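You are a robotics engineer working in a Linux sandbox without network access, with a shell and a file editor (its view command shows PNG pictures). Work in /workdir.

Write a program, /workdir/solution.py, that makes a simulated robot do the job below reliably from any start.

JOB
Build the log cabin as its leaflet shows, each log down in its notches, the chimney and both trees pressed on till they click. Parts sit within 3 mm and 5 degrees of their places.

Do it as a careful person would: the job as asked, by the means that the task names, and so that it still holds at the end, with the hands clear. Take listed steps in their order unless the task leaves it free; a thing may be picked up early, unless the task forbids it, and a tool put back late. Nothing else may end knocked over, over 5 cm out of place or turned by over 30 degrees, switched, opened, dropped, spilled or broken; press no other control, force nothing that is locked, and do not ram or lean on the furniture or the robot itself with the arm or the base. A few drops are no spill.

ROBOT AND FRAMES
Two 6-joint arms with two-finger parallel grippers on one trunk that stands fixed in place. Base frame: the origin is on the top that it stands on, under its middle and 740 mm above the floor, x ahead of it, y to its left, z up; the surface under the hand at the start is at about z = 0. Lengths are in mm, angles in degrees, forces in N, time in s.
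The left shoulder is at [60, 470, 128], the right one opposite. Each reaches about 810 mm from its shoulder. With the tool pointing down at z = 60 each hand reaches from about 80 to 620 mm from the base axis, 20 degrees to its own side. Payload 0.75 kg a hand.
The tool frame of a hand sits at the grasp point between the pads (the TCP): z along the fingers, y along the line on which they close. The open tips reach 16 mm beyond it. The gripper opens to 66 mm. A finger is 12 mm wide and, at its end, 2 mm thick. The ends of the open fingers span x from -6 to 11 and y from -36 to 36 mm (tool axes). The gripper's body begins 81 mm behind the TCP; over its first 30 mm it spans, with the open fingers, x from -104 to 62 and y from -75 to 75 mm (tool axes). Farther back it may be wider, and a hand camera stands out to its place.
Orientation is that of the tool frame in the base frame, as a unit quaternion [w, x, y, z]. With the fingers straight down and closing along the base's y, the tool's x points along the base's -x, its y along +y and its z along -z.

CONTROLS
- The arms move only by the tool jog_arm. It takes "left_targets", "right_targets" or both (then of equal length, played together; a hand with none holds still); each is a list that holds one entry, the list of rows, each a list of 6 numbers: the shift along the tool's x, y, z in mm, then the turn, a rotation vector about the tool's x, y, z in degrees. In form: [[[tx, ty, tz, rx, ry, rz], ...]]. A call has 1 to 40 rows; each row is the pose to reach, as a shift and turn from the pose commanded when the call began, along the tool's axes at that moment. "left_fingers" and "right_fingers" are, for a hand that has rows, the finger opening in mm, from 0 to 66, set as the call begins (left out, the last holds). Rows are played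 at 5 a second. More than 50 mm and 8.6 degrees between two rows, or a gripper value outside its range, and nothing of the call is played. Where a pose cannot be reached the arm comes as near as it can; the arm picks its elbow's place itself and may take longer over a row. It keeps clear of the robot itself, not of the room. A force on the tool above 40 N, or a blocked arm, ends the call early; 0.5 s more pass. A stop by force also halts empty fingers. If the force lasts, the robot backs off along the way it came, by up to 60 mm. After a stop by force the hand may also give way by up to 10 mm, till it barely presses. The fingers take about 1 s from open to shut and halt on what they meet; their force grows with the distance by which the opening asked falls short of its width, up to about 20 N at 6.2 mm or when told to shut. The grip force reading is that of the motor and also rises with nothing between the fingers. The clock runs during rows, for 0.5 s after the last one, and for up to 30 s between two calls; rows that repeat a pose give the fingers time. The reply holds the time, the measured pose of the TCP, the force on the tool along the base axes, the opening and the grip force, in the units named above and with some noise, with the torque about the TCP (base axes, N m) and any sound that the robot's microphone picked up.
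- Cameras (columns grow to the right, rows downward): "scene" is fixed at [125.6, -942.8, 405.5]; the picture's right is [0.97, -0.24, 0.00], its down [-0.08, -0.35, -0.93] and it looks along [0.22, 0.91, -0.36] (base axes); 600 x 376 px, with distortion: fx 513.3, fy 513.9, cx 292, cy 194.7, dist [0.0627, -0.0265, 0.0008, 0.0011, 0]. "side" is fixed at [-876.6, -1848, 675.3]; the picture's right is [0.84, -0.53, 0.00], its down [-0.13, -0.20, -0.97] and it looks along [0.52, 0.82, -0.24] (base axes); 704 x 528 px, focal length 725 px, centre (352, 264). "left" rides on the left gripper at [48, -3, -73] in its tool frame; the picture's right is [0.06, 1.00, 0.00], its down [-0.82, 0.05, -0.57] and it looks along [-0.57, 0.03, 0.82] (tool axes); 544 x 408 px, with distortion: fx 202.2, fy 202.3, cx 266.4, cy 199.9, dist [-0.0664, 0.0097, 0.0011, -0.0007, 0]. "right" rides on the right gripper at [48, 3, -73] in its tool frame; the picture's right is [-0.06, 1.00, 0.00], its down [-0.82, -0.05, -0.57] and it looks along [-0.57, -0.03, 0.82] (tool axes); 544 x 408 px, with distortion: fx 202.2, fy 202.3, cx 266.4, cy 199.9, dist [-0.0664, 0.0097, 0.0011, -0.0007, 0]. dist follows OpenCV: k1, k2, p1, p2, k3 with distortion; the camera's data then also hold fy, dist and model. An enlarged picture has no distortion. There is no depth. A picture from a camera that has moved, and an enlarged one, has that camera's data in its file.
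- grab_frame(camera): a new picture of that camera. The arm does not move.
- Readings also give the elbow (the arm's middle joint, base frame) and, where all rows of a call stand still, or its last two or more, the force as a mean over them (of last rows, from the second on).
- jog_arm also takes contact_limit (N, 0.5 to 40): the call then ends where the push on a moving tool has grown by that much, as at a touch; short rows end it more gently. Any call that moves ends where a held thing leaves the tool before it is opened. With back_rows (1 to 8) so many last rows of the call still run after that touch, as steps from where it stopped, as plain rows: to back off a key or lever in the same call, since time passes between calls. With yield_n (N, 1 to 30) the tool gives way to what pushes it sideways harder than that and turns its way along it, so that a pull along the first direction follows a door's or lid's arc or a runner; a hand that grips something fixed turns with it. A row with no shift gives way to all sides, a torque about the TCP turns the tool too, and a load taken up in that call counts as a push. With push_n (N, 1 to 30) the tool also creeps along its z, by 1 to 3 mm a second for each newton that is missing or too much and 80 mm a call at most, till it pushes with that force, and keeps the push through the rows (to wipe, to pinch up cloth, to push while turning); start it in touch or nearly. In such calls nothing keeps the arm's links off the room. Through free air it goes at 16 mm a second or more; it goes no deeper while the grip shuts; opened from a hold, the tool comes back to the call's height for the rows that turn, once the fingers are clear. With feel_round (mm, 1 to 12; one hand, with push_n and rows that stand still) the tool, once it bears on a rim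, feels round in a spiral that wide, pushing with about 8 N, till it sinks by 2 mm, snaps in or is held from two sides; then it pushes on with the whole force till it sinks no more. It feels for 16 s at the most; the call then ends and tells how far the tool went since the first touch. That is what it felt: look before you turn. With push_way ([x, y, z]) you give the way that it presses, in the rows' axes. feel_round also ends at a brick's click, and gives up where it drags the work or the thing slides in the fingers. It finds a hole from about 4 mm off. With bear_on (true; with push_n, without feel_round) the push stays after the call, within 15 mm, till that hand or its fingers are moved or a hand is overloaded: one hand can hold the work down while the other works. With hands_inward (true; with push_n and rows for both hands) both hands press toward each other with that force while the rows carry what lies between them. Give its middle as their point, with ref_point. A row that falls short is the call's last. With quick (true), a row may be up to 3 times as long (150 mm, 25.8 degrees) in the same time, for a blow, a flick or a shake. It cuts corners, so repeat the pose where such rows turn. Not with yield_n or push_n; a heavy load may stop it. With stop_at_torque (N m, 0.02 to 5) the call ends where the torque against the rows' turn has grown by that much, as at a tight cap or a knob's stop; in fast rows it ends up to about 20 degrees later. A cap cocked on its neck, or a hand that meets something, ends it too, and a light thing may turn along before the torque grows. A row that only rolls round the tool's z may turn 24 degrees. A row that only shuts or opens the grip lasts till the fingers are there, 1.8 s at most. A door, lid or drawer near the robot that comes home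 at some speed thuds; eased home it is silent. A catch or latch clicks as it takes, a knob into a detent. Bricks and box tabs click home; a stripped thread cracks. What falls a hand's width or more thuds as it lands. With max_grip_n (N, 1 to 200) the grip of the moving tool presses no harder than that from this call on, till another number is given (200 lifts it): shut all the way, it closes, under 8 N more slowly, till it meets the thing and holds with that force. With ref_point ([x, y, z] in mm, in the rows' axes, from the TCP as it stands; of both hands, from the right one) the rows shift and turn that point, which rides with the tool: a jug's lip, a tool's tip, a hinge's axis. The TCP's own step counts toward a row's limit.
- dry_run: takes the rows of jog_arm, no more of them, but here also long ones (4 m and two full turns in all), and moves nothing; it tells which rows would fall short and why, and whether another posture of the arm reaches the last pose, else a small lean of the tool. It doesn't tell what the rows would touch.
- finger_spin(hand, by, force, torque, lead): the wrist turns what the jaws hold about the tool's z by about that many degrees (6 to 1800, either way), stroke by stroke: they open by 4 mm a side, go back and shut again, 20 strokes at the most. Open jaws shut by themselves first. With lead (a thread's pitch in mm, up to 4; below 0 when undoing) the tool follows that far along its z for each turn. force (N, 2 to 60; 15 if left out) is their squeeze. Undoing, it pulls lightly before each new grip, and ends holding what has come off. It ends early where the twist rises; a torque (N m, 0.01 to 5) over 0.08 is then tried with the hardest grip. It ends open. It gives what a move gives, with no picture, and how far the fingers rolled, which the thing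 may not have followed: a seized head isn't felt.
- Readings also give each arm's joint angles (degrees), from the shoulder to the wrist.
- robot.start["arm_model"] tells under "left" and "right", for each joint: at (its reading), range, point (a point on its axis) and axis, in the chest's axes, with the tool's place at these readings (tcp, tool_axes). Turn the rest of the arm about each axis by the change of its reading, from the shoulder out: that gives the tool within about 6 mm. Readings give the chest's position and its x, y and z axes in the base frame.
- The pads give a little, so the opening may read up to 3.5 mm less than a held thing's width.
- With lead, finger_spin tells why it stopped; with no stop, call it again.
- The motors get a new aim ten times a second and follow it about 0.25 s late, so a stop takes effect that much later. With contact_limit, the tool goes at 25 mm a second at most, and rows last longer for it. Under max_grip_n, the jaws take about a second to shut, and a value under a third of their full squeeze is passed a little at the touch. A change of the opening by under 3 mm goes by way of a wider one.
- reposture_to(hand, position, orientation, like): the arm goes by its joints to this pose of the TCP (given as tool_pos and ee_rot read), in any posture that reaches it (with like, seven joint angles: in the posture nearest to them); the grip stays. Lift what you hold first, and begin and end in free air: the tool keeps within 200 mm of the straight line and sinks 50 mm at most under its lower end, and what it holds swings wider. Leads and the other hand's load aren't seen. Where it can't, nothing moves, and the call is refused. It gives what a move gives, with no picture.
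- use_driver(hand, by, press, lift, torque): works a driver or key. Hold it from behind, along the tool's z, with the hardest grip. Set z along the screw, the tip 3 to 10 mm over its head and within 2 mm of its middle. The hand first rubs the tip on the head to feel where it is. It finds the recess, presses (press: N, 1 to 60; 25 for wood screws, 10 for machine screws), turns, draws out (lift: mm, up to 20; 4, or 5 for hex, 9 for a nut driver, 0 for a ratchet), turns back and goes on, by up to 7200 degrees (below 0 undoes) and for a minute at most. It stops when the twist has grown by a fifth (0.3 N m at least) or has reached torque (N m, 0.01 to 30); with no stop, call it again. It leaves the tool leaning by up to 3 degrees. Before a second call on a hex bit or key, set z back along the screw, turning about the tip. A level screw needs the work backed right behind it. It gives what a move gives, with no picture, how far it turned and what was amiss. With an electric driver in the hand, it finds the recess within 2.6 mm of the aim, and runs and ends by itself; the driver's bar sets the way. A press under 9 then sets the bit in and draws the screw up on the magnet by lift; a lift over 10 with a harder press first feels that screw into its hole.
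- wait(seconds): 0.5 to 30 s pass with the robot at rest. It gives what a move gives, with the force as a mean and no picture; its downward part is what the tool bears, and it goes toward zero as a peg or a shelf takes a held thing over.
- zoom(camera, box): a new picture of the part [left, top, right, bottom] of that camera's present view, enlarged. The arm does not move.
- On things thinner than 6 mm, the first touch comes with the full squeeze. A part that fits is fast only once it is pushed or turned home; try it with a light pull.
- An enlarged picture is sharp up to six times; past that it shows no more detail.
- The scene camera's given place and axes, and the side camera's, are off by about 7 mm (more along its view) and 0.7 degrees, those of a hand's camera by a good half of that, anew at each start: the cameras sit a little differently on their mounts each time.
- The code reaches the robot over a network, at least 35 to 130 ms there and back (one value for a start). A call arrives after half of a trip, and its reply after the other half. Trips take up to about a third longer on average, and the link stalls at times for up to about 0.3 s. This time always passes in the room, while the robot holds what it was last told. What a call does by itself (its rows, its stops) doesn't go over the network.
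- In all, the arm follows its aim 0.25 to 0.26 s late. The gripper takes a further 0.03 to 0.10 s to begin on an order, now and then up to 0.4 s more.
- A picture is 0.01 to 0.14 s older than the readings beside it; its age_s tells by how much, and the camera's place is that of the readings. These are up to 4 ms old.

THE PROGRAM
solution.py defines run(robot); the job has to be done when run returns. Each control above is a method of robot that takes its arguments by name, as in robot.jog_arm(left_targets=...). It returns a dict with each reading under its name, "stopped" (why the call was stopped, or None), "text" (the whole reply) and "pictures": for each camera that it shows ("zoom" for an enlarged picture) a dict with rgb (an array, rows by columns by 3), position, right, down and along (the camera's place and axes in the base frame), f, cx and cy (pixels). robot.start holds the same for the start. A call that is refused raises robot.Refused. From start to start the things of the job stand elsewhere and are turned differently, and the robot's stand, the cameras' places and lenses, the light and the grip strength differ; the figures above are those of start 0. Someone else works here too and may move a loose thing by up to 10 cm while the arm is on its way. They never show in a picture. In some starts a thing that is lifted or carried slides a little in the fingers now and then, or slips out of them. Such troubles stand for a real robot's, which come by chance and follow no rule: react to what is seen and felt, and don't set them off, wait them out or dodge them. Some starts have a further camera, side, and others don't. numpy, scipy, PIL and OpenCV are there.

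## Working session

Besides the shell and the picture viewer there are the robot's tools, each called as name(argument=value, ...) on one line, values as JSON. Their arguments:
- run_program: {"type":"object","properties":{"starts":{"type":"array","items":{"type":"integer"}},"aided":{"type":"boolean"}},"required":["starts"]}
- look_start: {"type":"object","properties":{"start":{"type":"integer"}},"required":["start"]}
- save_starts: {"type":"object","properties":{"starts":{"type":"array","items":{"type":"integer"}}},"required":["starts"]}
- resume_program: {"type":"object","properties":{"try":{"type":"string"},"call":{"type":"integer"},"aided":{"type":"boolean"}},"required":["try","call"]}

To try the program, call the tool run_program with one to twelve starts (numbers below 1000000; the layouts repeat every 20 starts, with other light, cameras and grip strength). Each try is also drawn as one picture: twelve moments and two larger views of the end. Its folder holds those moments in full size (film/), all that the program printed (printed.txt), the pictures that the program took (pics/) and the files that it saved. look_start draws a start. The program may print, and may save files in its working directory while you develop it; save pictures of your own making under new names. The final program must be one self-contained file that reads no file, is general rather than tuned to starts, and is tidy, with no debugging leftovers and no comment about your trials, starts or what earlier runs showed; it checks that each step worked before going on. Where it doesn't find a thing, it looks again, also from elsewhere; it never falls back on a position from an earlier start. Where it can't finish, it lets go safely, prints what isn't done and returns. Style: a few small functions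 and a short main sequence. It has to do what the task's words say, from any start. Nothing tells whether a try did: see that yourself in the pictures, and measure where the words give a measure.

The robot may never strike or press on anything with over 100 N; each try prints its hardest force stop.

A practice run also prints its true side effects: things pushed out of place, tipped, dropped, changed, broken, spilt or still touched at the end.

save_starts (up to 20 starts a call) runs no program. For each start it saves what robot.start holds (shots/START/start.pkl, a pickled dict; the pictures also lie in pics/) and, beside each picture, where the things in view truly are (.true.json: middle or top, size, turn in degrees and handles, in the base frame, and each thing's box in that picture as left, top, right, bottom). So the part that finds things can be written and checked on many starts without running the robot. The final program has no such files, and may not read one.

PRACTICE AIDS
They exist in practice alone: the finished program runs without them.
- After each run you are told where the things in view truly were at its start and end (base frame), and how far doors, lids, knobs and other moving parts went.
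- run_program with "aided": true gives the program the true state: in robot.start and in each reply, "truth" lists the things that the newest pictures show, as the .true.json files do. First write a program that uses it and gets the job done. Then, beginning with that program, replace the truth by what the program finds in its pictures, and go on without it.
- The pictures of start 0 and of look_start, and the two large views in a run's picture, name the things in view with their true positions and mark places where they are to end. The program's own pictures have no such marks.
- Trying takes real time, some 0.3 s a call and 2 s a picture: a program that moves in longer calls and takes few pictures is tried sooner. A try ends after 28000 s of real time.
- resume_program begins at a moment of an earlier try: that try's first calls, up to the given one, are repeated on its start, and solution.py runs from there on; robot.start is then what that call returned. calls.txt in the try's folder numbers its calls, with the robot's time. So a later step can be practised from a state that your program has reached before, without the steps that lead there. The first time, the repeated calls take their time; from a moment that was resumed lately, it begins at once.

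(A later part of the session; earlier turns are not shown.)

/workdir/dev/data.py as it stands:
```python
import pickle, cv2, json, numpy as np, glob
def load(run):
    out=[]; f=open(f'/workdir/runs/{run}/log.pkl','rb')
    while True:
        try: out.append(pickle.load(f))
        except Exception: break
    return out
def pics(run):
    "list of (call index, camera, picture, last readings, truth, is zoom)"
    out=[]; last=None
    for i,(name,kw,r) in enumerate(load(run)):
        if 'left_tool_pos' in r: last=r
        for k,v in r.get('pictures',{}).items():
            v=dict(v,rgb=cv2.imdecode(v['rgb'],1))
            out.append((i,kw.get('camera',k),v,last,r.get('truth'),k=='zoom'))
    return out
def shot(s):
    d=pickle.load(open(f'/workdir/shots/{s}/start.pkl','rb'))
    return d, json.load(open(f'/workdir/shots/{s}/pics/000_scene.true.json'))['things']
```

```bash
cd /workdir; cat src/20_vision.py src/25_search.py
```

```text
# ---------------------------------------------------------------- fitting shapes to pictures

# log(R/G), log(B/G) and log brightness of each colour, and how much these vary within a picture
TINTS = np.array([(0.23, -0.25, 4.80), (0.17, -0.19, 5.00), (-0.17, -0.35, 4.68), (0.38, -0.54, 4.60),
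                  (0.25, -0.11, 4.00), (-0.33, -0.37, 4.03), (0.81, -0.14, 4.10), (0.55, -0.12, 4.10),
                  (0.17, -0.26, 4.95), (0.09, -0.02, 3.70)], np.float32)
TINT_SPREAD = np.array([0.05, 0.06, 0.3], np.float32)


def tint(rgb):
    c = np.log(rgb.astype(np.float32) + 8)
    return np.stack([c[..., 0] - c[..., 1], c[..., 2] - c[..., 1], c.mean(-1)], -1) / TINT_SPREAD


def palette(rgb):
    """The colours' tints under the colour cast that best explains the picture."""
    samples, trials = tint(cv2.blur(rgb, (3, 3))[::10, ::10]).reshape(-1, 3), []
    for cast in product((-2, 0, 2, 4), (-2, 0, 2), (0,)):
        for _ in range(6):
            misses = samples[:, None] - TINTS / TINT_SPREAD - cast
            nearest = norm(misses, axis=2).argmin(1)
            misses = misses[np.arange(len(samples)), nearest]
            weight = 1 / (np.bincount(nearest)[nearest] + 0.05 * len(samples)) * np.where(nearest == FINGER, 0.2, 1)
            fits = weight * np.exp(-0.5 * (misses ** 2).sum(1))
            cast = cast + fits @ misses / (fits.sum() + 1e-9)
        trials.append((fits.sum() - 0.01 * cast @ cast, *cast))
    return (TINTS / TINT_SPREAD + max(trials)[1:]).astype(np.float32)


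def hinges(points, axes):
    return np.radians(np.c_[np.cross(points, axes), axes])


class Body:
    """A frame, perhaps with a shape, that rides on its parent."""

    def __init__(self, shape=None, local=np.eye(4), parent=None):
        self.shape, self.local, self.parent = shape, local, parent

    @property
    def pose(self):
        return self.parent.pose @ self.local if self.parent else self.local

    def put(self, pose, parent=None):
        self.parent, self.local = parent, inv(parent.pose) @ pose if parent else pose

    def pivot(self):
        """The axes about which it is adjusted: those of the hand that holds it, else upright ones at its origin."""
        return self.parent.pose if self.parent and not self.parent.shape else shift(*self.pose[:3, 3])

    def twists(self):
        """For each of its errors, how that shifts the point at the base frame's origin and how it turns."""
        T = self.pivot()
        return np.vstack([np.c_[T[:3, :3].T, np.zeros((3, 3))], hinges(T[:3, 3], T[:3, :3].T)])

    def nudge(self, errors):
        self.put(self.pivot() @ motion(errors) @ inv(self.pivot()) @ self.pose, self.parent)

    def rides_on(self, other):
        return self is other or (self.parent is not None and self.parent.rides_on(other))


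def misfit(body, pose):
    """How far the body's corners lie at most beside, and above or below, where they would be at the pose."""
    off = apply(body.pose, body.shape.corners) - apply(pose, body.shape.corners)
    return norm(off[:, :2], axis=1).max(), max(off[:, 2], key=abs)


class View:
    """A picture, the camera that took it and the grippers that may hide things in it."""

    def __init__(self, picture, camera, grippers, colours):
        self.rgb, self.camera, self.grippers, self.colours = np.float32(picture["rgb"]), camera, grippers, colours
        f = picture["f"]
        self.K = np.array([[f, 0, picture["cx"] - 0.5], [0, picture.get("fy", f), picture["cy"] - 0.5], [0, 0, 1]])
        self.dist = np.array(picture.get("dist", np.zeros(5)), float)
        self.size = np.array(self.rgb.shape[1::-1])

    @property
    def eye(self):
        return self.camera.pose[:3, 3]

    def project(self, points):
        c = apply(inv(self.camera.pose), points)
        x, y = (c[:, :2] / np.maximum(c[:, 2:], 1e-3)).clip(-3, 3).T
        k1, k2, p1, p2, k3 = self.dist
        r2 = x * x + y * y
        bend = 1 + r2 * (k1 + r2 * (k2 + r2 * k3))
        bent = np.c_[x * bend + 2 * p1 * x * y + p2 * (r2 + 2 * x * x),
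                     y * bend + 2 * p2 * x * y + p1 * (r2 + 2 * y * y)]
        return bent * np.diag(self.K)[:2] + self.K[:2, 2]

    def rays(self, pixels):
        flat = cv2.undistortPoints(np.asarray(pixels, float)[:, None], self.K, self.dist)[:, 0]
        return unit(np.c_[flat, np.ones(len(flat))] @ self.camera.pose[:3, :3].T)

    def contains(self, pixels, margin=4):
        return ((pixels > margin) & (pixels < self.size - 1 - margin)).all(-1)

    def along(self, pixels, normals, offsets):
        """Colours at the offsets along a line through each pixel."""
        at = pixels[:, None] + normals[:, None] * np.atleast_2d(offsets)[..., None]
        return cv2.remap(self.rgb, at.astype(np.float32), None, cv2.INTER_LINEAR, borderMode=cv2.BORDER_REPLICATE)

    @cached_property
    def likeness(self):
        """For each pixel and colour, from -1 (another colour fits it better) to 1 (none does)."""
        misfit = (self.colours ** 2).sum(1) - 2 * tint(cv2.GaussianBlur(self.rgb, (0, 0), 0.7)) @ self.colours.T
        best = misfit.min(2, keepdims=True)
        second = np.where(misfit == best, np.inf, misfit).min(2, keepdims=True)
        return np.tanh((np.where(misfit == best, second, best) - misfit) / 4)

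    def cells(self, pixels):
        column, row = np.moveaxis(pixels.round().astype(int).clip(0, self.size - 1), -1, 0)
        return row, column


def cast(origin, rays, bodies):
    """Distance, index of the body and colour that each ray meets first."""
    depth, owner = np.full(len(rays), np.inf), np.full(len(rays), -1)
    colours = np.full(len(rays), TABLE)
    for index, body in enumerate(bodies):
        T = body.pose
        start = (origin - T[:3, 3]) @ T[:3, :3]
        near = np.flatnonzero(passes(rays, T[:3, 3] - origin, body.shape.radius))
        local = rays[near] @ T[:3, :3]
        for colour, planes, middle, radius in body.shape.pieces if len(near) else ():
            close = passes(local, middle - start, radius)
            if close.any():
                slope = planes[:, :3] @ local[close].T + 1e-12
                cut = -(planes[:, :3] @ start + planes[:, 3])[:, None] / slope
                enter, leave = np.where(slope < 0, cut, 0).max(0), np.where(slope > 0, cut, np.inf).min(0)
                hit = (enter > 0) & (enter < leave) & (enter < depth[near[close]])
                which = near[close][hit]
                depth[which], owner[which], colours[which] = enter[hit], index, colour
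    return depth, owner, colours


def passes(rays, middle, radius):
    gap = middle @ middle - radius * radius
    return rays @ middle > (np.sqrt(gap) if gap > 0 else -np.inf)


class Outline:
    """The points of the bodies' outlines that should show in a view, and where the picture has such edges."""

    def __init__(self, view, bodies, scenery=()):
        known, eye = list(dict.fromkeys([*bodies, *scenery])), view.eye
        self.view, solids = view, list(dict.fromkeys(known + view.grippers))
        rows = np.vstack([self.rim(body, index, eye) for index, body in enumerate(bodies)])
        rows = rows[view.contains(view.project(rows[:, :3]))]
        points, outward, owner, colour = rows[:, :3], rows[:, 3:6], rows[:, 6], rows[:, 7].astype(int)
        pixels = view.project(points)
        tangents = view.project(points + 0.1 * rows[:, 8:11]) - pixels
        normals = unit(tangents) @ [[0, 1], [-1, 0]]
        scale = ((view.project(points + 0.1 * outward) - pixels) * normals).sum(1) * 10
        normals, scale = normals * np.sign(scale)[:, None], np.maximum(abs(scale), 1e-3)
        probes = points + outward / scale[:, None] * np.array([-3, -0.5, 0.5, 3.5])[:, None, None]
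        depth, met, seen = [a.reshape(4, -1) for a in cast(eye, unit(probes.reshape(-1, 3) - eye), solids)]
        change = (TINTS[seen[2]] - TINTS[colour]) / TINT_SPREAD
        change[colour == FINGER] = 0, -2, 3
        keep = ((met[1] == owner) & (seen[0] == colour) & (seen[1] == colour) & (seen[2] == seen[3])
                & (met < len(known)).all(0) & (depth[2] > norm(points - eye, axis=1) - 3) & (norm(change, axis=1) > 1.5))
        self.points, self.pixels, self.normals = points[keep], pixels[keep], normals[keep]
        self.gradient, self.change = (outward * scale[:, None])[keep], change[keep]
        self.owner, self.colour = owner[keep].astype(int), colour[keep]
        self.length = np.minimum(norm(tangents[keep], axis=1) * 10, 6)
        self.tolerance = np.hypot(0.75, 0.3 * scale[keep])

    @staticmethod
    def rim(body, index, eye):
        shape, T = body.shape, body.pose
        sight = shape.points - (eye - T[:3, 3]) @ T[:3, :3]
        on = (sight * shape.face1).sum(1) * (sight * shape.face2).sum(1) < 0
        outward = unit(np.cross(sight[on], shape.steps[on]))
        outward *= np.sign((outward * (shape.face1 + shape.face2)[on]).sum(1))[:, None]
        return np.c_[apply(T, shape.points[on]), outward @ T[:3, :3].T, np.full(on.sum(), index),
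                     shape.colours[on], shape.steps[on] @ T[:3, :3].T]

    def search(self, reach):
        """Offsets (pixels) and scores (0 to 1) of the three best matching colour steps within reach of each point."""
        most = int(np.ceil(reach.max()))
        line = tint(self.view.along(self.pixels, self.normals, np.arange(-most - 3, most + 4)))
        step = 0.5 * (line[:, 4:] + line[:, 3:-1] - line[:, 1:-3] - line[:, :-4])
        step[self.colour == FINGER, :, 0] = 0
        size = norm(self.change, axis=1)[:, None]
        ahead = (step * self.change[:, None]).sum(2) / size
        likeness = ahead.clip(0) / np.maximum(norm(step, axis=2), 1e-6)
        score = (np.minimum(ahead / np.minimum(0.6 * size, 3.5), 1).clip(0) ** 2 * likeness ** 2)[:, 1:-1]
        score *= (ahead[:, 1:-1] >= ahead[:, :-2]) & (ahead[:, 1:-1] > ahead[:, 2:])
        score *= abs(np.arange(-most, most + 1)) < reach[:, None] + 1
        best = np.argsort(-score, axis=1)[:, :3]
        return best - most, np.take_along_axis(score, best, 1)

    def shaded(self):
        """Where a dark part meets ground as dark as itself, so that no edge need show."""
        brightness = tint(self.view.along(self.pixels, self.normals, [3]))[:, 0, 2]
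        return np.maximum(brightness, self.view.colours[self.colour, 2]) < self.view.colours[BARK, 2] + 1

    def sharpen(self, offset):
        """Where the colour is an even mix of those on both sides of the step."""
        line = self.view.along(self.pixels, self.normals, offset[:, None] + np.arange(-2.5, 2.6, 0.25))
        mix = (line[:, :3].mean(1) + line[:, -3:].mean(1)) / 2
        inside = ((tint(line) - tint(mix)[:, None]) * self.change[:, None]).sum(2) < 0
        return offset + 0.25 * inside.sum(1) - 2.625


class Belief:
    """How far each frame may be from where it is taken to be, and how these errors hang together."""

    def __init__(self, slacks):
        ends = np.cumsum([len(slack) for slack in slacks.values()])
        self.slots = {frame: slice(end - len(slacks[frame]), end) for frame, end in zip(slacks, ends)}
        self.covariance = np.diag(np.concatenate(list(slacks.values())) ** 2.0)

    def loosen(self, frame, slack, kept=1):
        """Keep this share of the frame's errors and add new ones."""
        scale, added = np.ones(len(self.covariance)), np.zeros(len(self.covariance))
        scale[self.slots[frame]], added[self.slots[frame]] = kept, np.square(slack)
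        self.covariance = self.covariance * np.outer(scale, scale) + np.diag(added)

    def doubt(self, frame):
        return np.sqrt(np.diag(self.covariance)[self.slots[frame]].clip(0))

    def snapshot(self):
        return [(thing, dict(vars(thing))) for thing in (self, *self.slots)]


def restore(snapshot):
    for thing, state in snapshot:
        vars(thing).update(state)


class Fit:
    """Corrects the belief's frames till the bodies' outlines lie on the picture's edges."""

    SWELL = 0.4  # pixels by which blur may make a whole body look larger or smaller

    def __init__(self, view, bodies, belief, scenery=(), reaches=(45, 8, 0)):
        self.view, self.bodies, self.belief = view, bodies, belief
        self.prior = block_diag(belief.covariance, np.eye(len(bodies)) * self.SWELL ** 2)
        self.gone, self.knowledge = np.zeros(len(self.prior)), np.zeros_like(self.prior)
        self.lengths = self.agreed = np.zeros(len(bodies))
        for reach in reaches:
            outline = Outline(view, bodies, scenery)
            if len(outline.points) > 5:
                self.refine(outline, reach)
        posterior = np.linalg.solve(np.eye(len(self.prior)) + self.prior @ self.knowledge, self.prior)
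        belief.covariance = ((posterior + posterior.T) / 2)[:-len(bodies), :-len(bodies)]

    def jacobian(self, outline):
        wrenches, columns = np.c_[outline.gradient, np.cross(outline.points, outline.gradient)], []
        for frame in self.belief.slots:
            carried = np.array([body.rides_on(frame) for body in self.bodies], float) - outline.view.camera.rides_on(frame)
            columns.append(wrenches @ frame.twists().T * carried[outline.owner, None])
        return np.hstack(columns + [np.eye(len(self.bodies))[outline.owner]])

    def refine(self, outline, reach):
        """One round that heeds edges up to about this many pixels off."""
        J = self.jacobian(outline)
        used = np.flatnonzero(J.any(0))
        J, prior, gone = J[:, used], self.prior[np.ix_(used, used)], self.gone[used]
        reaches = np.minimum(3.5 * np.sqrt(((J @ prior) * J).sum(1)), reach)
        offsets, scores = outline.search(1.5 + np.hypot(reaches, 2 * outline.tolerance))
        if not reach:
            offsets = np.column_stack([outline.sharpen(column) for column in offsets.T])
        offsets = offsets + (J @ gone)[:, None]
        if not gone.any():
            gone = consensus(J, prior, offsets, scores * outline.length[:, None], outline.tolerance + reaches / 20)
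        for share in np.geomspace(1, 0.2, 6):
            spread = np.hypot(share * np.minimum(reaches / 3, 5), outline.tolerance)[:, None]
            chance = scores * np.exp(-0.5 * ((offsets - (J @ gone)[:, None]) / spread) ** 2)
            chance *= outline.length[:, None] / 12 / spread ** 2 / (chance.sum(1, keepdims=True) + 0.3)
            knowledge = J.T @ (J * chance.sum(1, keepdims=True))
            pull = np.linalg.solve(np.eye(len(used)) + knowledge @ prior, J.T @ (chance * offsets).sum(1))
            gone = prior @ pull
        agrees = ((abs(offsets - (J @ gone)[:, None]) < 2 * outline.tolerance[:, None]) & (scores > 0.25)).any(1)
        self.lengths, self.agreed = (np.bincount(outline.owner, outline.length * counts, len(self.bodies))
                                     for counts in (agrees | ~outline.shaded(), agrees))
        step = self.prior[:, used] @ pull - self.gone
        for frame, slot in self.belief.slots.items():
            frame.nudge(step[slot])
        self.gone[:-len(self.bodies)] += step[:-len(self.bodies)]
        self.knowledge = np.zeros_like(self.prior)
        self.knowledge[np.ix_(used, used)] = knowledge
        self.surprise = gone @ pull  #DEV

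    def seen(self, *bodies):
        """The length in pixels of these bodies' outlines that should show."""
        return sum(self.lengths[self.bodies.index(body)] for body in bodies)

    def support(self, *bodies):
        """The share of these bodies' outlines that lies on edges."""
        return sum(self.agreed[self.bodies.index(body)] for body in bodies) / max(self.seen(*bodies), 1)

    def doubts(self, body, least):
        """Whether enough of the body should show to tell, and less than this share of it does."""
        return self.seen(body) > 60 and self.support(body) < least


def consensus(J, prior, offsets, scores, tolerance):
    """Of the errors that would explain a few edges picked at random, those that explain the most of the rest."""
    links = J @ prior
    odds = (scores * np.sqrt((links * J).sum(1))[:, None]).ravel() + 1e-9
    point, edge = np.divmod(random.choice(len(odds), (600, 5), p=odds / odds.sum()), scores.shape[1])
    overlap = links[point] @ J[point].transpose(0, 2, 1) + np.eye(5) * tolerance[point, None] ** 2
    pulls = np.linalg.solve(overlap, offsets[point, edge, None])
    pulls[0] = 0
    guesses, some = (links[point] * pulls).sum(1), slice(None, None, 1 + len(J) // 400)
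    misses = (offsets[some] - (guesses @ J[some].T)[..., None]) / tolerance[some, None]
    votes = (scores[some] / (1 + misses ** 2 / 2) ** 2).max(2).mean(1) * len(J) / 12
    return guesses[np.argmax(votes - 0.5 * (pulls[..., 0] * offsets[point, edge]).sum(1))]


# ---------------------------------------------------------------- finding parts

CROSS = cv2.getStructuringElement(cv2.MORPH_CROSS, (3, 3))
FLOOR = 9  # midway between the table and the top of the base plate


def in_work_area(points):
    return (points[..., 0] > 80) & (points[..., 0] < 640) & (abs(points[..., 1]) < 640)


def jiggled(poses, middle, spread):
    """The poses, shifted and turned at random about a point that rides on them."""
    moves, poses = random.normal(size=(len(poses), 6)) * spread, poses.copy()
    turned = Rotation.from_rotvec(moves[:, 3:], degrees=True).as_matrix() @ poses[:, :3, :3]
    poses[:, :3, 3] += moves[:, :3] + (poses[:, :3, :3] - turned) @ middle
    poses[:, :3, :3] = turned
    return poses


def climb(score, poses, middle, spread, rounds=9):
    """The best scoring pose that ever smaller random steps from the given ones lead to."""
    for scale in np.geomspace(1, 0.04, rounds):
        poses = np.vstack([poses, jiggled(random.choice(poses, 200), middle, np.multiply(spread, scale))])
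        poses = poses[np.argsort(-score(poses))[:20]]
    return poses[0]


def moved(points, poses):
    return (points @ poses[:, :3, :3].transpose(0, 2, 1) + poses[:, None, :3, 3]).reshape(-1, 3)


class Patch:
    """A stretch of one colour in a view that no known body accounts for."""

    def __init__(self, view, mask, covered, blind):
        self.view, self.rays = view, view.rays(np.argwhere(mask)[:, ::-1][::1 + mask.sum() // 400])
        self.sight, self.whole = unit(self.rays.mean(0)), not (grown(mask, 3) & blind).any()
        away = cv2.distanceTransform(np.uint8(~mask), cv2.DIST_L2, 3)
        self.evidence = cv2.blur(np.where(mask, 1, np.where(covered | blind, 0, -1 - away / 4)), (3, 3))

    def at_height(self, z):
        return self.view.eye + np.multiply.outer(z - self.view.eye[2], self.sight / min(self.sight[2], -0.01))

    def score(self, shape, poses):
        return self.evidence[self.view.cells(self.view.project(moved(shape.core, poses)))].reshape(len(poses), -1).mean(1)

    def share_on(self, body):
        return np.mean(cast(self.view.eye, self.rays, [body])[1] == 0)


def grown(mask, pixels):
    return cv2.dilate(np.uint8(mask), CROSS, iterations=pixels) > 0


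def patches(view, bodies, colours):
    """The colour and the patch for all that the view shows of these colours apart from the bodies, largest first."""
    grid = np.mgrid[1:view.size[0] + 1:3, 1:view.size[1] + 1:3].T
    known = cast(view.eye, view.rays(grid.reshape(-1, 2)), bodies + view.grippers)[2].reshape(grid.shape[:2])
    known = known.repeat(3, 0).repeat(3, 1)[:view.size[1], :view.size[0]]
    blind = np.pad(grown(known == FINGER, 2)[1:-1, 1:-1], 1, constant_values=True)
    for colour in colours:
        fresh = (view.likeness[..., colour] > 0) & ~grown(known == colour, 2) & ~blind
        count, labels, stats, _ = cv2.connectedComponentsWithStats(cv2.morphologyEx(np.uint8(fresh), cv2.MORPH_OPEN, CROSS))
        for label in 1 + np.argsort(-stats[1:, cv2.CC_STAT_AREA])[:(stats[1:, cv2.CC_STAT_AREA] > 40).sum()]:
            yield colour, Patch(view, labels == label, grown(known > GRASS, 2), blind)


def lay(shape, patch, rest):
    """The pose that best fills the patch among those that differ from the given one by a level shift and turn."""
    score = partial(patch.score, shape)
    poses = np.array([turn(z=yaw) @ rest for yaw in range(0, 360, 10)])
    middles = moved(shape.middle[None], poses)
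    poses[:, :3, 3] += patch.at_height(middles[:, 2]) - middles
    return climb(score, poses[np.argsort(-score(poses))[:6]], shape.middle, [shape.radius / 8] * 2 + [0, 0, 0, 8], 6)
```

```bash
cd /workdir; cat dev/rec.py dev/build.py dev/show.py dev/tr.py dev/moves.py dev/acc.py dev/lib.py dev/ed.py dev/sum.py dev/x1.py; ls runs/017_start0
```

```text
# ---- development only
import pickle as _pickle, time as _time
class _Rec:
    def __init__(s, robot):
        s._r = robot; s.start = robot.start; s.Refused = robot.Refused; s.f = open('log.pkl', 'wb'); s.n = 0; s.t = 0
        s.txt = open('dev.txt', 'w'); s.states = open('states.pkl', 'wb'); s.truth = None
        s.put('start', {}, robot.start)
    def put(s, name, kw, r):
        for v in r.get('pictures', {}).values(): v['n'] = s.n
        q = dict(r); q['pictures'] = {k: dict(v, rgb=cv2.imencode('.png', v['rgb'])[1]) for k, v in r.get('pictures', {}).items()}
        _pickle.dump((name, kw, q), s.f); s.f.flush(); s.t = r.get('time_s', s.t); s.truth = r.get('truth') or s.truth
        if r.get('stopped'): dev('STOP', r['stopped'])
        for line in r['text'].split('\n'):
            if 'sound' in line or 'heard' in line: dev('SOUND', line)
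    def __getattr__(s, name):
        def call(**kw):
            r = getattr(s._r, name)(**kw); s.n += 1; s.put(name, kw, r); return r
        return call
np.set_printoptions(precision=2, suppress=True, linewidth=200)
def _fmt(a):
    if isinstance(a, np.ndarray): return '[' + ' '.join(f'{x:.3g}' if abs(x) >= 1 else f'{x:.2f}'.replace('0.', '.') for x in a.ravel().round(2)) + ']'
    return f'{a:.2f}' if isinstance(a, (float, np.floating)) else str(a)
def dev(*a, state=None):
    line = ' '.join([f'{REC.n:4d} {REC.t:4.0f}', *map(_fmt, a)]); print(line, file=REC.txt, flush=True)
    if a[0] in ('INTERRUPTED',): print(line[:150], flush=True)
    if state:
        bench, views, part = state
        _pickle.dump(dict(n=REC.n, base=bench.base.pose, part=bench.parts.index(part) if part in bench.parts else -1,
                          parts=[(p.kind.name, p.pose, 'base' if p.rides_on(bench.base) else next((a.side for a in bench.arms if a.load is p), None), p.found) for p in bench.parts], cov=bench.belief.covariance.astype('f4'),
                          seats=[bench.parts.index(s.part) if s.part else -1 for s in bench.seats],
                          arms=[(a.pose, a.camera.local, a.width, a.colours, a.bias, a.readings) for a in bench.arms],
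                          views=[(v.n, v.camera.pose) for v in views]), REC.states); REC.states.flush()
_view_init = View.__init__
def _vi(self, picture, *a): _view_init(self, picture, *a); self.n = picture.get('n')
View.__init__ = _vi
_run = run
def run(robot):
    global REC
    REC = _Rec(robot)
    _run(REC)
import glob,sys,re
src=''.join(open(f).read() for f in sorted(glob.glob('/workdir/src/*.py')))
if sys.argv[1:2]==['final']:
    src=''.join(l for l in src.splitlines(True) if not l.rstrip().endswith('#DEV'))
else:
    src+=''.join(open(f).read() for f in sys.argv[1:])+open('/workdir/dev/rec.py').read()
compile(src,'solution.py','exec'); open('/workdir/solution.py','w').write(src); print(src.count('\n'),'lines')
# usage: show.py run n [n...]  -> overlays of the logged states with those call numbers
exec(open('/workdir/dev/lib.py').read())
KINDS={k.name:k for k,_ in LEAFLET}
def states(run):
    f=open(f'/workdir/runs/{run}/states.pkl','rb'); out=[]
    while True:
        try: out.append(pickle.load(f))
        except Exception: return out
_c={}
def recall(run,st):
    if run not in _c:
        _c.clear(); L=load(run)
        class Rb: start=dec(L[0][2])
        _c[run]=L,Bench(Rb)
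    L,b=_c[run]; b.base.local=st['base']; b.base.found=True; b.belief.covariance=st['cov'].astype(float)
    for a,(pose,cam,w,col,bias,ra) in zip(b.arms,st['arms']): a.local,a.camera.local,a.colours,a.bias,a.readings,a.last_seen,a.load=pose,cam,col,bias,ra,ra,None; a.spread(w)
    for p,(name,pose,par,found) in zip(b.parts,st['parts']):
        p.put(pose); p.found=found
        if par=='base': p.put(pose,b.base)
        elif par: a=b.arms[par=='right']; p.put(pose,a); a.load=p
    for s,i in zip(b.seats,st['seats']): s.part=b.parts[i] if i>=0 else None
    views=[]
    for n,pose in st['views']:
        name,kw,r=L[n]; a=b.arms[kw['camera']=='right']; v=a.view(list(dec(r)['pictures'].values())[0]); v.n=n
        views.append(v)
    return b,views,b.parts[st['part']] if st['part']>=0 else None
if __name__=='__main__' and sys.argv[0].endswith('show.py'):
    run=sys.argv[1]; S=states(run); ims=[]; raw='raw' in sys.argv
    for n in [int(x) for x in sys.argv[2:] if x.isdigit()]:
        st=[s for s in S if s['n']<=n][-1]; b,views,part=recall(run,st)
        for v in views:
            im=overlay(v,b.known,k=2,Outline=Outline) if not raw else cv2.resize(np.uint8(v.rgb[::-1,::-1,::-1]),None,fx=2,fy=2)
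            cv2.putText(im,str(v.n),(5,30),0,1,(0,255,255),2); ims.append(im)
    mont(ims,2 if len(ims)<=4 else 3,'/tmp/m.png',0.7 if len(ims)<=4 else 0.55)
# tr.py run name a b : true pose of the things of that name relative to the base, at each call
exec(open('/workdir/dev/lib.py').read())
run,name,a,b=sys.argv[1:5]; last=None; B=None
for i,(n,k,r) in enumerate(load(run)):
    for t in r.get('truth') or []:
        if t['name']=='cabin base': B=true_pose(t)
    if int(a)<=i<=int(b):
        v=[np.r_[(inv(B)@true_pose(t))[:3,3],(t['yaw']-yaw_of(B)+45)%90-45,t.get('tilt',0)].round(1).tolist() for t in r.get('truth') or [] if name in t['name'] and 'centre' in t]
        if v and v!=last: print(i,v); last=v
# usage: moves.py run...  -> changes of true poses between pictures (things not seen before at that pose)
import sys; sys.path.insert(0,'/workdir/dev')
from data import *
for run in sys.argv[1:]:
    if ':' in run: run,a,b=run.split(':'); a,b=int(a),int(b)
    else: a,b=0,9999
    seen=[]; print(run)
    for i,(n,k,r) in enumerate(load(run)):
        for t in r.get('truth') or []:
            if 'centre' not in t: continue
            v=np.r_[t['centre'],t['yaw'],t.get('tilt',0)]
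            if not any(m==t['name'] and abs(v-w).max()<2.5 for m,w in seen):
                seen.append((t['name'],v))
                if i and a<=i<=b: print('  ',i,t['name'],v.astype(int))
# acc.py 017 : true final offsets from the seats (x y z yaw tilt) and the program's estimates at release
exec(open('/workdir/dev/lib.py').read())
for d in sorted(glob.glob(f'/workdir/runs/{sys.argv[1]}*')):
    run=d.split('/')[-1]; last={}; B=None
    for n,k,r in load(run):
        T=[t for t in r.get('truth') or [] if 'centre' in t and t['name'] in KIND]
        for t in T:
            if t['name']=='cabin base': B=true_pose(t)
        for t in T:
            for i,(kind,place) in enumerate(LEAFLET):
                e=(inv(B)@true_pose(t))[:3,3]-place[:3,3]
                if KIND[t['name']][0] is kind and norm(e)<11: last[i]=np.r_[e,(t['yaw']-yaw_of(B)+45)%90-45,t.get('tilt',0)]
    print(run,' '.join(f"{norm(last[i][:3]):.1f}"+('!' if abs(last[i][3:]).max()>2 else '') if i in last else '-' for i in range(15)))
    if 'v' in sys.argv:
        for i in last:
            if norm(last[i][:3])>2: print('   ',i,LEAFLET[i][0].name,_fmt(last[i]))
import glob,sys,time
sys.path.insert(0,'/workdir/dev')
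for _f in sorted(glob.glob('/workdir/src/*.py')): exec(compile(open(_f).read(),_f,'exec'))
exec(open('/workdir/dev/vis.py').read())
KIND={'cabin base':(BASE,-15),'long log':(LONG_LOG,0),'short log':(SHORT_LOG,0),'gable':(GABLE,-15.5),'ridge pole':(POLE,0),'cabin door panel':(PANEL,0),'cabin roof':(ROOF,-37.2)}
def true_pose(t): return shift(*t['centre'])@turn(z=t['yaw'])@shift(z=KIND[t['name']][1])
def dec(r):
    r=dict(r); r['pictures']={k:dict(v,rgb=cv2.imdecode(v['rgb'],1)) for k,v in r.get('pictures',{}).items()}; return r
def _fmt(a):
    if isinstance(a, np.ndarray): return '[' + ' '.join(f'{x:.3g}' if abs(x) >= 1 else f'{x:.2f}'.replace('0.', '.') for x in a.ravel().round(2)) + ']'
    return f'{a:.2f}' if isinstance(a, (float, np.floating)) else str(a)
def dev(*a,state=None): print(*map(_fmt,a))
def true_bench(s):
    d,T=shot(s)
    class Rb: start=d
    b=Bench(Rb); b.base.local=true_pose(T[0]); b.parts=[Part(KIND[t['name']][0],true_pose(t)) for t in T[1:]]
    B=shift(*T[-1]['centre'][:2],9)@turn(z=T[-1]['yaw'])@shift(-60,5)
    b.parts+=[Part(TREE,B@shift(-125,-125)),Part(TREE,B@shift(-50,-125)),Part(CHIMNEY,B@shift(25,-125))]
    for p in [b.base]+b.parts: p.found=True
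    return b
def sub(f,a,b):
    f=__import__('glob').glob(f'/workdir/src/{f}*')[0]; s=open(f).read(); assert a in s,(f,a); open(f,'w').write(s.replace(a,b))
def cut(f,a,b,new):
    f=__import__('glob').glob(f'/workdir/src/{f}*')[0]; s=open(f).read(); i=s.index(a); j=s.index(b,i) if b else len(s); open(f,'w').write(s[:i]+new+s[j:])
# compact summary of runs: usage sum.py 015 [keys]
import sys,glob,re
keys=sys.argv[2:] or ['INTERRUPTED','STOP','SOUND','CONFIRM']
for d in sorted(glob.glob(f'/workdir/runs/{sys.argv[1]}*')):
    L=open(d+'/dev.txt').read().splitlines(); print('==',d.split('/')[-1],L[-1][:10],'placed',sum('PLACED' in l for l in L))
    for l in L:
        if any(k in l for k in keys): print(l[:170])

_bi = Bench.__init__
def _b2(self, robot):
    _bi(self, robot); self.seats = [s for s in self.seats if s.kind in (PANEL, TREE)]
Bench.__init__ = _b2
calls.txt
dev.txt
film
film.png
log.pkl
pics
printed.txt
solution.py
states.pkl
```

```bash
cd /workdir; export OMP_NUM_THREADS=1; grep -v guess runs/017_start0/dev.txt | sed -n '/PLAN/,$p' | cut -c1-190 | head -70; python3 dev/moves.py 017_start0 | head -30
```

```text
  63   69 PLAN long log 1.26 left hold [2.16 .00 10.5] z [-.02 -.17 -.98] x [.10 .98 -.17] [16 24 96 11 57 -76] [51 37 71 8 65 -48]
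  63   69 travel left [480 315 97.5] height 97.53
  65   75 look left [.29 2.23 -3.99 -.63 .45 .13] base 0.00 0 all 0.89 2678 surprise 43
  67   77 look left [.46 .32 -.42 -.13 .03 .05] base 0.00 0 all 0.88 2187 surprise 3 long log:0.50
  69   79 look left [.50 .06 .88 .11 -.02 -.13] base 0.00 0 all 0.83 1575 surprise 8
  70   81 GRIPPED 20.70 [-.61 .82 .18 .39 .12 -.04]
  71   82 travel left [380 38 71.4] height 75.59
  72   86 travel right [167 -96.1 213] height 213.26
  74   90 look right [2.48 .27 .92 .10 .23 -.37] base 0.95 1966 all 0.86 2808 surprise 5 long log:0.38
  74   90 CONFIRM long log 0.38 481 0.40 [2.02 .14 -.11 .88 .12 .37]
  75   90 look left [.59 -1.6 2.65 .52 .10 -.21] base 0.96 1089 all 0.90 1813 surprise 7
  75   90 inspect [5.66 .16 2.38 .85 -.14 -.06] doubt [.90 .35 .73 1.85 .30 .40] [np.False_, True]
  77   92 look right [-.38 -.09 .02 .06 -.03 -.01] base 0.93 1893 all 0.84 2705 surprise 8 long log:0.33
  77   92 CONFIRM long log 0.33 458 0.38 [-4.17 .08 -.04 .44 -.61 -.28]
  78   92 look left [.11 -.10 -.01 .08 -.03 .01] base 0.96 1286 all 0.90 1959 surprise 2
  78   92 inspect [.03 .13 .24 -.65 .16 -.02] doubt [.81 .33 .70 1.66 .30 .39] [np.False_, True]
  78   92 OVER [-.25 -.66 3.12 -.68 .14 -.13]
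  79   95   settle [.28 1.78 -.12] 0.18
  80   97   settle [.39 1.68 -.31] 0.32
  81  100   settle [-1.07 -.72 .64] 0.16
  82  100 look right [.28 .21 .13 .00 .02 -.07] base 0.92 1921 all 0.84 2739 surprise 3 long log:0.36
  82  100 CONFIRM long log 0.36 457 0.38 [-6.6 -.03 .03 .61 -.15 .13]
  83  100 look left [-.11 .17 .22 .02 -.06 .01] base 0.95 1307 all 0.90 1962 surprise 3
  83  100 inspect [-.30 .07 -.10 -.41 .07 .08] doubt [.78 .31 .69 1.5 .30 .37] [np.False_, True]
  83  100 OVER [-1.02 1.25 -1.02 -.55 .11 .08]
  84  102   settle [-.39 .70 -.19] 0.13
  85  104   settle [.92 .41 .05] 0.37
  86  107   settle [-1.52 -2.18 1.53] 0.47
  87  107 look right [-.32 .03 -.11 -.01 -.05 .02] base 0.92 1911 all 0.84 2722 surprise 4 long log:0.37
  87  107 CONFIRM long log 0.37 452 0.48 [-5.28 -.01 .24 .53 -.47 .07]
  88  107 look left [-.18 -.09 -.10 .03 -.05 .00] base 0.96 1323 all 0.91 1951 surprise 2
  88  107 inspect [-.01 .02 .03 -.02 -.02 .01] doubt [.75 .30 .68 1.39 .29 .37] [np.False_, True]
  88  107 OVER [-2.22 1.24 -1.35 -.37 .14 .29]
  89  109   settle [1.42 .42 -.66] 0.38
  90  112   settle [1.04 -.06 .02] 0.27
  91  114   settle [-.06 -.17 -1.17] 0.24
  92  114 look right [.38 .16 .20 -.00 .04 -.07] base 0.92 1920 all 0.84 2723 surprise 4 long log:0.36
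  92  114 CONFIRM long log 0.36 448 0.36 [-4.87 -.00 .07 .35 -.32 .05]
  93  114 look left [.17 -.18 -.10 .05 .02 -.01] base 0.96 1148 all 0.89 1829 surprise 3
  93  114 inspect [.29 -.08 .08 -.18 -.11 -.07] doubt [.76 .29 .69 1.32 .31 .36] [np.False_, True]
  93  114 OVER [-.20 -.21 1.31 -.07 -.24 -.15]
  95  116 look right [-.25 -.34 -.02 .04 -.03 .04] base 0.92 1913 all 0.87 2624 surprise 8 long log:0.47
  95  116 CONFIRM long log 0.47 361 0.58 [-6.41 .05 -.02 .43 -.26 -.14]
  96  116 look left [.11 .17 .11 -.04 .02 .06] base 0.94 1095 all 0.88 1738 surprise 3
  96  116 inspect [-.64 .10 .74 .20 3.08 .09] doubt [.94 .27 .72 1.24 .35 .38] [np.True_, True]
  96  116 DOWN [-.69 1.47 3.45 .53 2.54 .03] False
  96  116 INTERRUPTED the long log did not go down
  97  119 travel left [280 340 290] height 78.80
  98  124 travel right [270 -95 270] height 200.26
 100  127 look right [.11 .16 -.75 -.12 -.02 .09] base 1.00 1085 all 0.98 3300 surprise 10
 101  127 travel right [305 -330 300] height 275.16
 103  131 look right [-.32 -.70 -1.01 -.10 -.20 .05] base 0.92 1119 all 0.90 2072 surprise 5
 103  131 travel right [410 -305 270] height 270.00
 105  133 look right [.01 -.41 -.88 -.06 -.09 -.00] base 0.95 680 all 0.90 1359 surprise 2
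 106  133 travel right [380 -117 270] height 270.00
 108  136 look right [.10 .98 1.06 .06 -.01 .01] base 0.99 1359 all 0.96 2662 surprise 3
 110  136 travel right [220 -195 270] height 267.88
 112  140 look right [.48 -1.06 -.30 .07 .08 .08] base 1.00 714 all 0.97 2058 surprise 5
 112  140 travel right [340 -425 300] height 268.32
 114  143 look right [-.60 -.05 -1.51 -.13 -.33 .07] base 0.93 507 all 0.82 1257 surprise 3
 115  143 travel left [381 43.7 67.9] height 67.88
 116  149 travel right [167 -95.5 213] height 213.28
 118  153 look right [2.08 .29 1.19 .13 .17 -.46] base 0.96 2004 all 0.88 2835 surprise 3 long log:0.43
 118  153 CONFIRM long log 0.43 475 0.43 [.50 .02 -.12 .46 .19 .26]
 119  153 look left [.84 .71 .24 .06 -.05 -.21] base 0.96 1096 all 0.90 1787 surprise 2
 119  153 inspect [1.63 -.20 -.54 .05 .49 -.04] doubt [.88 .28 .72 1.26 .30 .40] [np.False_, True]
 121  155 look right [-.30 .00 -.13 .00 -.05 .04] base 0.93 1899 all 0.83 2721 surprise 4 long log:0.33
 121  155 CONFIRM long log 0.33 470 0.32 [-4.51 -.02 .44 -.32 -.09 -.28]
 122  155 look left [.62 -.46 .70 .08 .12 .05] base 0.96 1026 all 0.88 1666 surprise 4
 122  155 inspect [1.2 .06 1.22 .26 -.48 -.07] doubt [.72 .26 .69 1.2 .30 .39] [np.False_, True]
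017_start0
   64 long log [473 342  21 -86   0]
   71 long log [474 342  45 -86   0]
   72 long log [386  69  60 -96   1]
   76 long log [388  74  42 -96   1]
   79 long log [388  72  38 -96   1]
   81 long log [389  75  38 -96   1]
   94 long log [389  74  35 -96   3]
   97 long log [389  74  73 -96   4]
   98 long log [253 337 292   0  14]
   116 long log [388  73  61 -96   1]
   137 long log [254 339 295   0  17]
   201 long log [389  76  59 -96   3]
   231 long log [476 342  91 -87  26]
   233 long log [476 342  70 -86  26]
   234 long log [499 352  20 -88 109]
   235 long log [501 352  20 -88 119]
```

```bash
cd /workdir; export OMP_NUM_THREADS=1; python3 dev/show.py 017_start0 69 74 78 95; python3 dev/tr.py 017_start0 'long log' 90 96 | cut -c1-300
```

```text
90 [[-240.4, -132.9, 21.0, 10.0, 0.0], [-249.0, -80.5, 21.0, 10.0, 0.0], [-258.5, -28.2, 21.0, 10.0, 0.0], [-267.0, 24.2, 21.0, 10.0, 0.0], [-275.5, 76.6, 21.0, 10.0, 0.0], [-35.0, 55.6, 38.0, 0.0, 2.0]]
91 [[-240.4, -132.9, 21.0, 10.0, 0.0], [-249.0, -80.5, 21.0, 10.0, 0.0], [-258.5, -28.2, 21.0, 10.0, 0.0], [-267.0, 24.2, 21.0, 10.0, 0.0], [-275.5, 76.6, 21.0, 10.0, 0.0], [-35.1, 56.6, 40.0, 0.0, 2.0]]
94 [[-240.4, -132.9, 21.0, 10.0, 0.0], [-249.0, -80.5, 21.0, 10.0, 0.0], [-258.5, -28.2, 21.0, 10.0, 0.0], [-267.0, 24.2, 21.0, 10.0, 0.0], [-275.5, 76.6, 21.0, 10.0, 0.0], [-35.2, 57.6, 35.0, 0.0, 3.0]]
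96 [[-240.4, -132.9, 21.0, 10.0, 0.0], [-249.0, -80.5, 21.0, 10.0, 0.0], [-258.5, -28.2, 21.0, 10.0, 0.0], [-267.0, 24.2, 21.0, 10.0, 0.0], [-275.5, 76.6, 21.0, 10.0, 0.0], [-35.3, 58.6, 35.0, 0.0, 3.0]]
```

View /tmp/m.png

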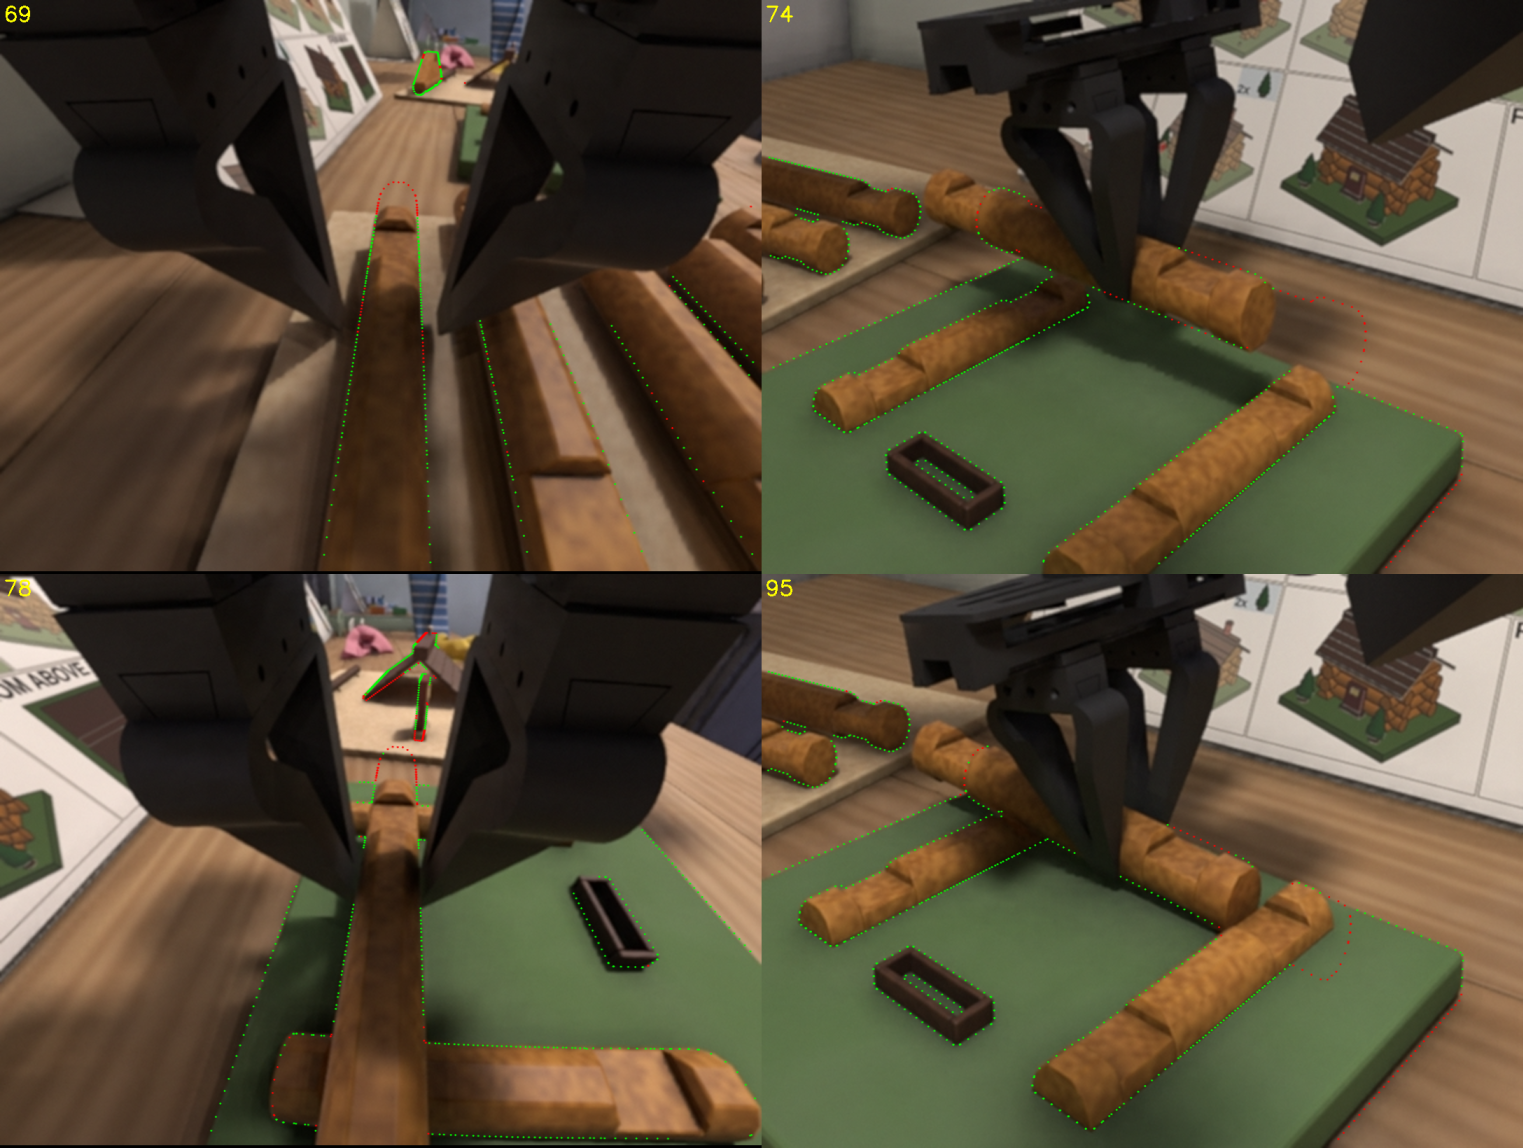

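```bash
cd /workdir; export OMP_NUM_THREADS=1; grep -v guess runs/017_start2/dev.txt | sed -n '/PLAN short/,$p' | cut -c1-170 | head -22; python3 dev/moves.py 017_start2 | grep short | head -12; grep 'FOUND short' runs/017_start2/dev.txt; python3 dev/acc.py 017 v
```

```text
 107  132 PLAN short log 67.57 left hold [4.24 8.85 7.97] z [-.14 -.74 -.66] x [-.99 .08 .12] [12 2 130 -19 40 -66] [36 19 116 71 46 -18]
 107  132 travel left [380 444 95.8] height 80.07
 109  139 look left [-.42 1.39 .25 -.21 .05 .02] base 0.87 219 all 0.95 3196 surprise 22
 111  141 look left [.20 .90 -.31 -.05 .06 -.03] base 0.46 68 all 0.92 2785 surprise 22 base:0.46
 113  143 look left [.12 .29 -.07 -.03 .01 -.02] base 0.18 51 all 0.91 2435 surprise 17
 114  146   settle [.62 -.57 .16] 0.34
 115  147 GRIPPED 20.30 [.71 -.47 .23 .18 .30 -.24]
 116  149 travel left [327 105 80.6] height 135.44
 118  155 look right [-.18 -.40 .14 .07 -.00 .07] base 0.98 779 all 0.91 2621 surprise 9 long log:0.59
 119  155 look left [.57 .28 1.45 -.02 .24 -.04] base 0.99 920 all 0.93 2154 surprise 13
 119  155 inspect [1.1 1.19 1.12 -4.69 .74 -.81] doubt [.27 .27 .58 1.39 .23 .32] [True, True]
 121  157 look right [.02 .36 -.01 -.07 -.02 -.01] base 0.99 996 all 0.89 2707 surprise 10 long log:0.60
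 121  157 CONFIRM short log 0.69 361 0.71 [-.25 -.13 .06 -.46 -.26 -.20]
 122  157 look left [-.72 .92 .40 -.11 -.03 -.01] base 1.00 884 all 0.94 2065 surprise 11
 122  157 inspect [.03 .11 -.03 -.78 -.31 .12] doubt [.27 .25 .56 1.17 .23 .31] [np.True_, True]
 122  157 OVER [.86 -.11 3.23 -1.09 -.45 .15]
 123  160   settle [.77 .48 .18] 0.60
 124  162   settle [-.13 .01 -.03] 0.33
 125  162 look right [.02 .04 .04 -.02 -.01 .01] base 0.98 1059 all 0.89 2759 surprise 4 long log:0.51
 126  162 look left [.27 -.28 -.24 .09 .01 -.16] base 1.00 884 all 0.94 2072 surprise 10 roof:0.60
 126  162 inspect [-.08 .10 .09 -.65 -.06 .10] doubt [.27 .24 .56 1.02 .22 .29] [True, True]
 126  162 OVER [-.36 .14 .79 -.46 .10 .06]
   116 short log [385 445  46 -93   0]
   117 short log [322  94  75   2  54]
   120 short log [322  93  55   3  50]
   123 short log [320  93  51   2  48]
   127 short log [322  91  47   3  49]
   130 short log [321  91  85   3  49]
   131 short log [323  93  74   3  48]
   143 short log [320  91  85   2  46]
   147 short log [321  93  55   2  46]
   153 short log [322  91  47   2  46]
   163 short log [322  94  51   2  45]
   171 short log [322  94  72   3  45]
  19   25 FOUND short log 0.98 [226 456 18.9] -93.24 1.00
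  21   25 FOUND short log 0.97 [279 453 19.6] 86.81 1.00
  22   25 FOUND short log 0.95 [333 451 19] 86.73 1.00
  27   32 FOUND short log 0.99 [388 446 19.8] 86.89 0.50
017_start0 - - - - - - - - - - - - - - -
017_start2 1.1 1.5 5.9! - 9.6 6.9 10.4! - - - - - - - -
    4 long log [-1.01 -.43 -9.5 .00 .00]
    5 long log [-1.66 -1.45 6.5 .00 .00]
    6 short log [-.37 -.88 -10.4 .00 45]
    2 short log [2.66 .01 5.3 .00 45]
017_start5 1.1 1.1 2.3 2.3 2.5 2.1 1.1 2.3 1.5 2.5 1.4 2.2 1.4 1.0 2.3
    4 long log [2 1.5 -.50 .00 .00]
    5 long log [2 .50 -.50 .00 .00]
    2 short log [2 1 .30 1 .00]
    7 short log [1 2 -.40 1 .00]
    3 short log [1 2 .30 1 .00]
    9 long log [.00 2.5 -.30 1 .00]
    11 gable [-1 2 .20 1 .00]
    14 roof [2 1 .50 .00 .00]
017_start6 1.1 0.8 2.3 1.2! 1.2 0.9 2.3 1.8 1.2 1.6 1.0 1.3 0.7 0.7 1.2
    6 short log [1.2 1.96 -.40 .00 .00]
    2 short log [1.2 1.96 .30 .00 .00]
```

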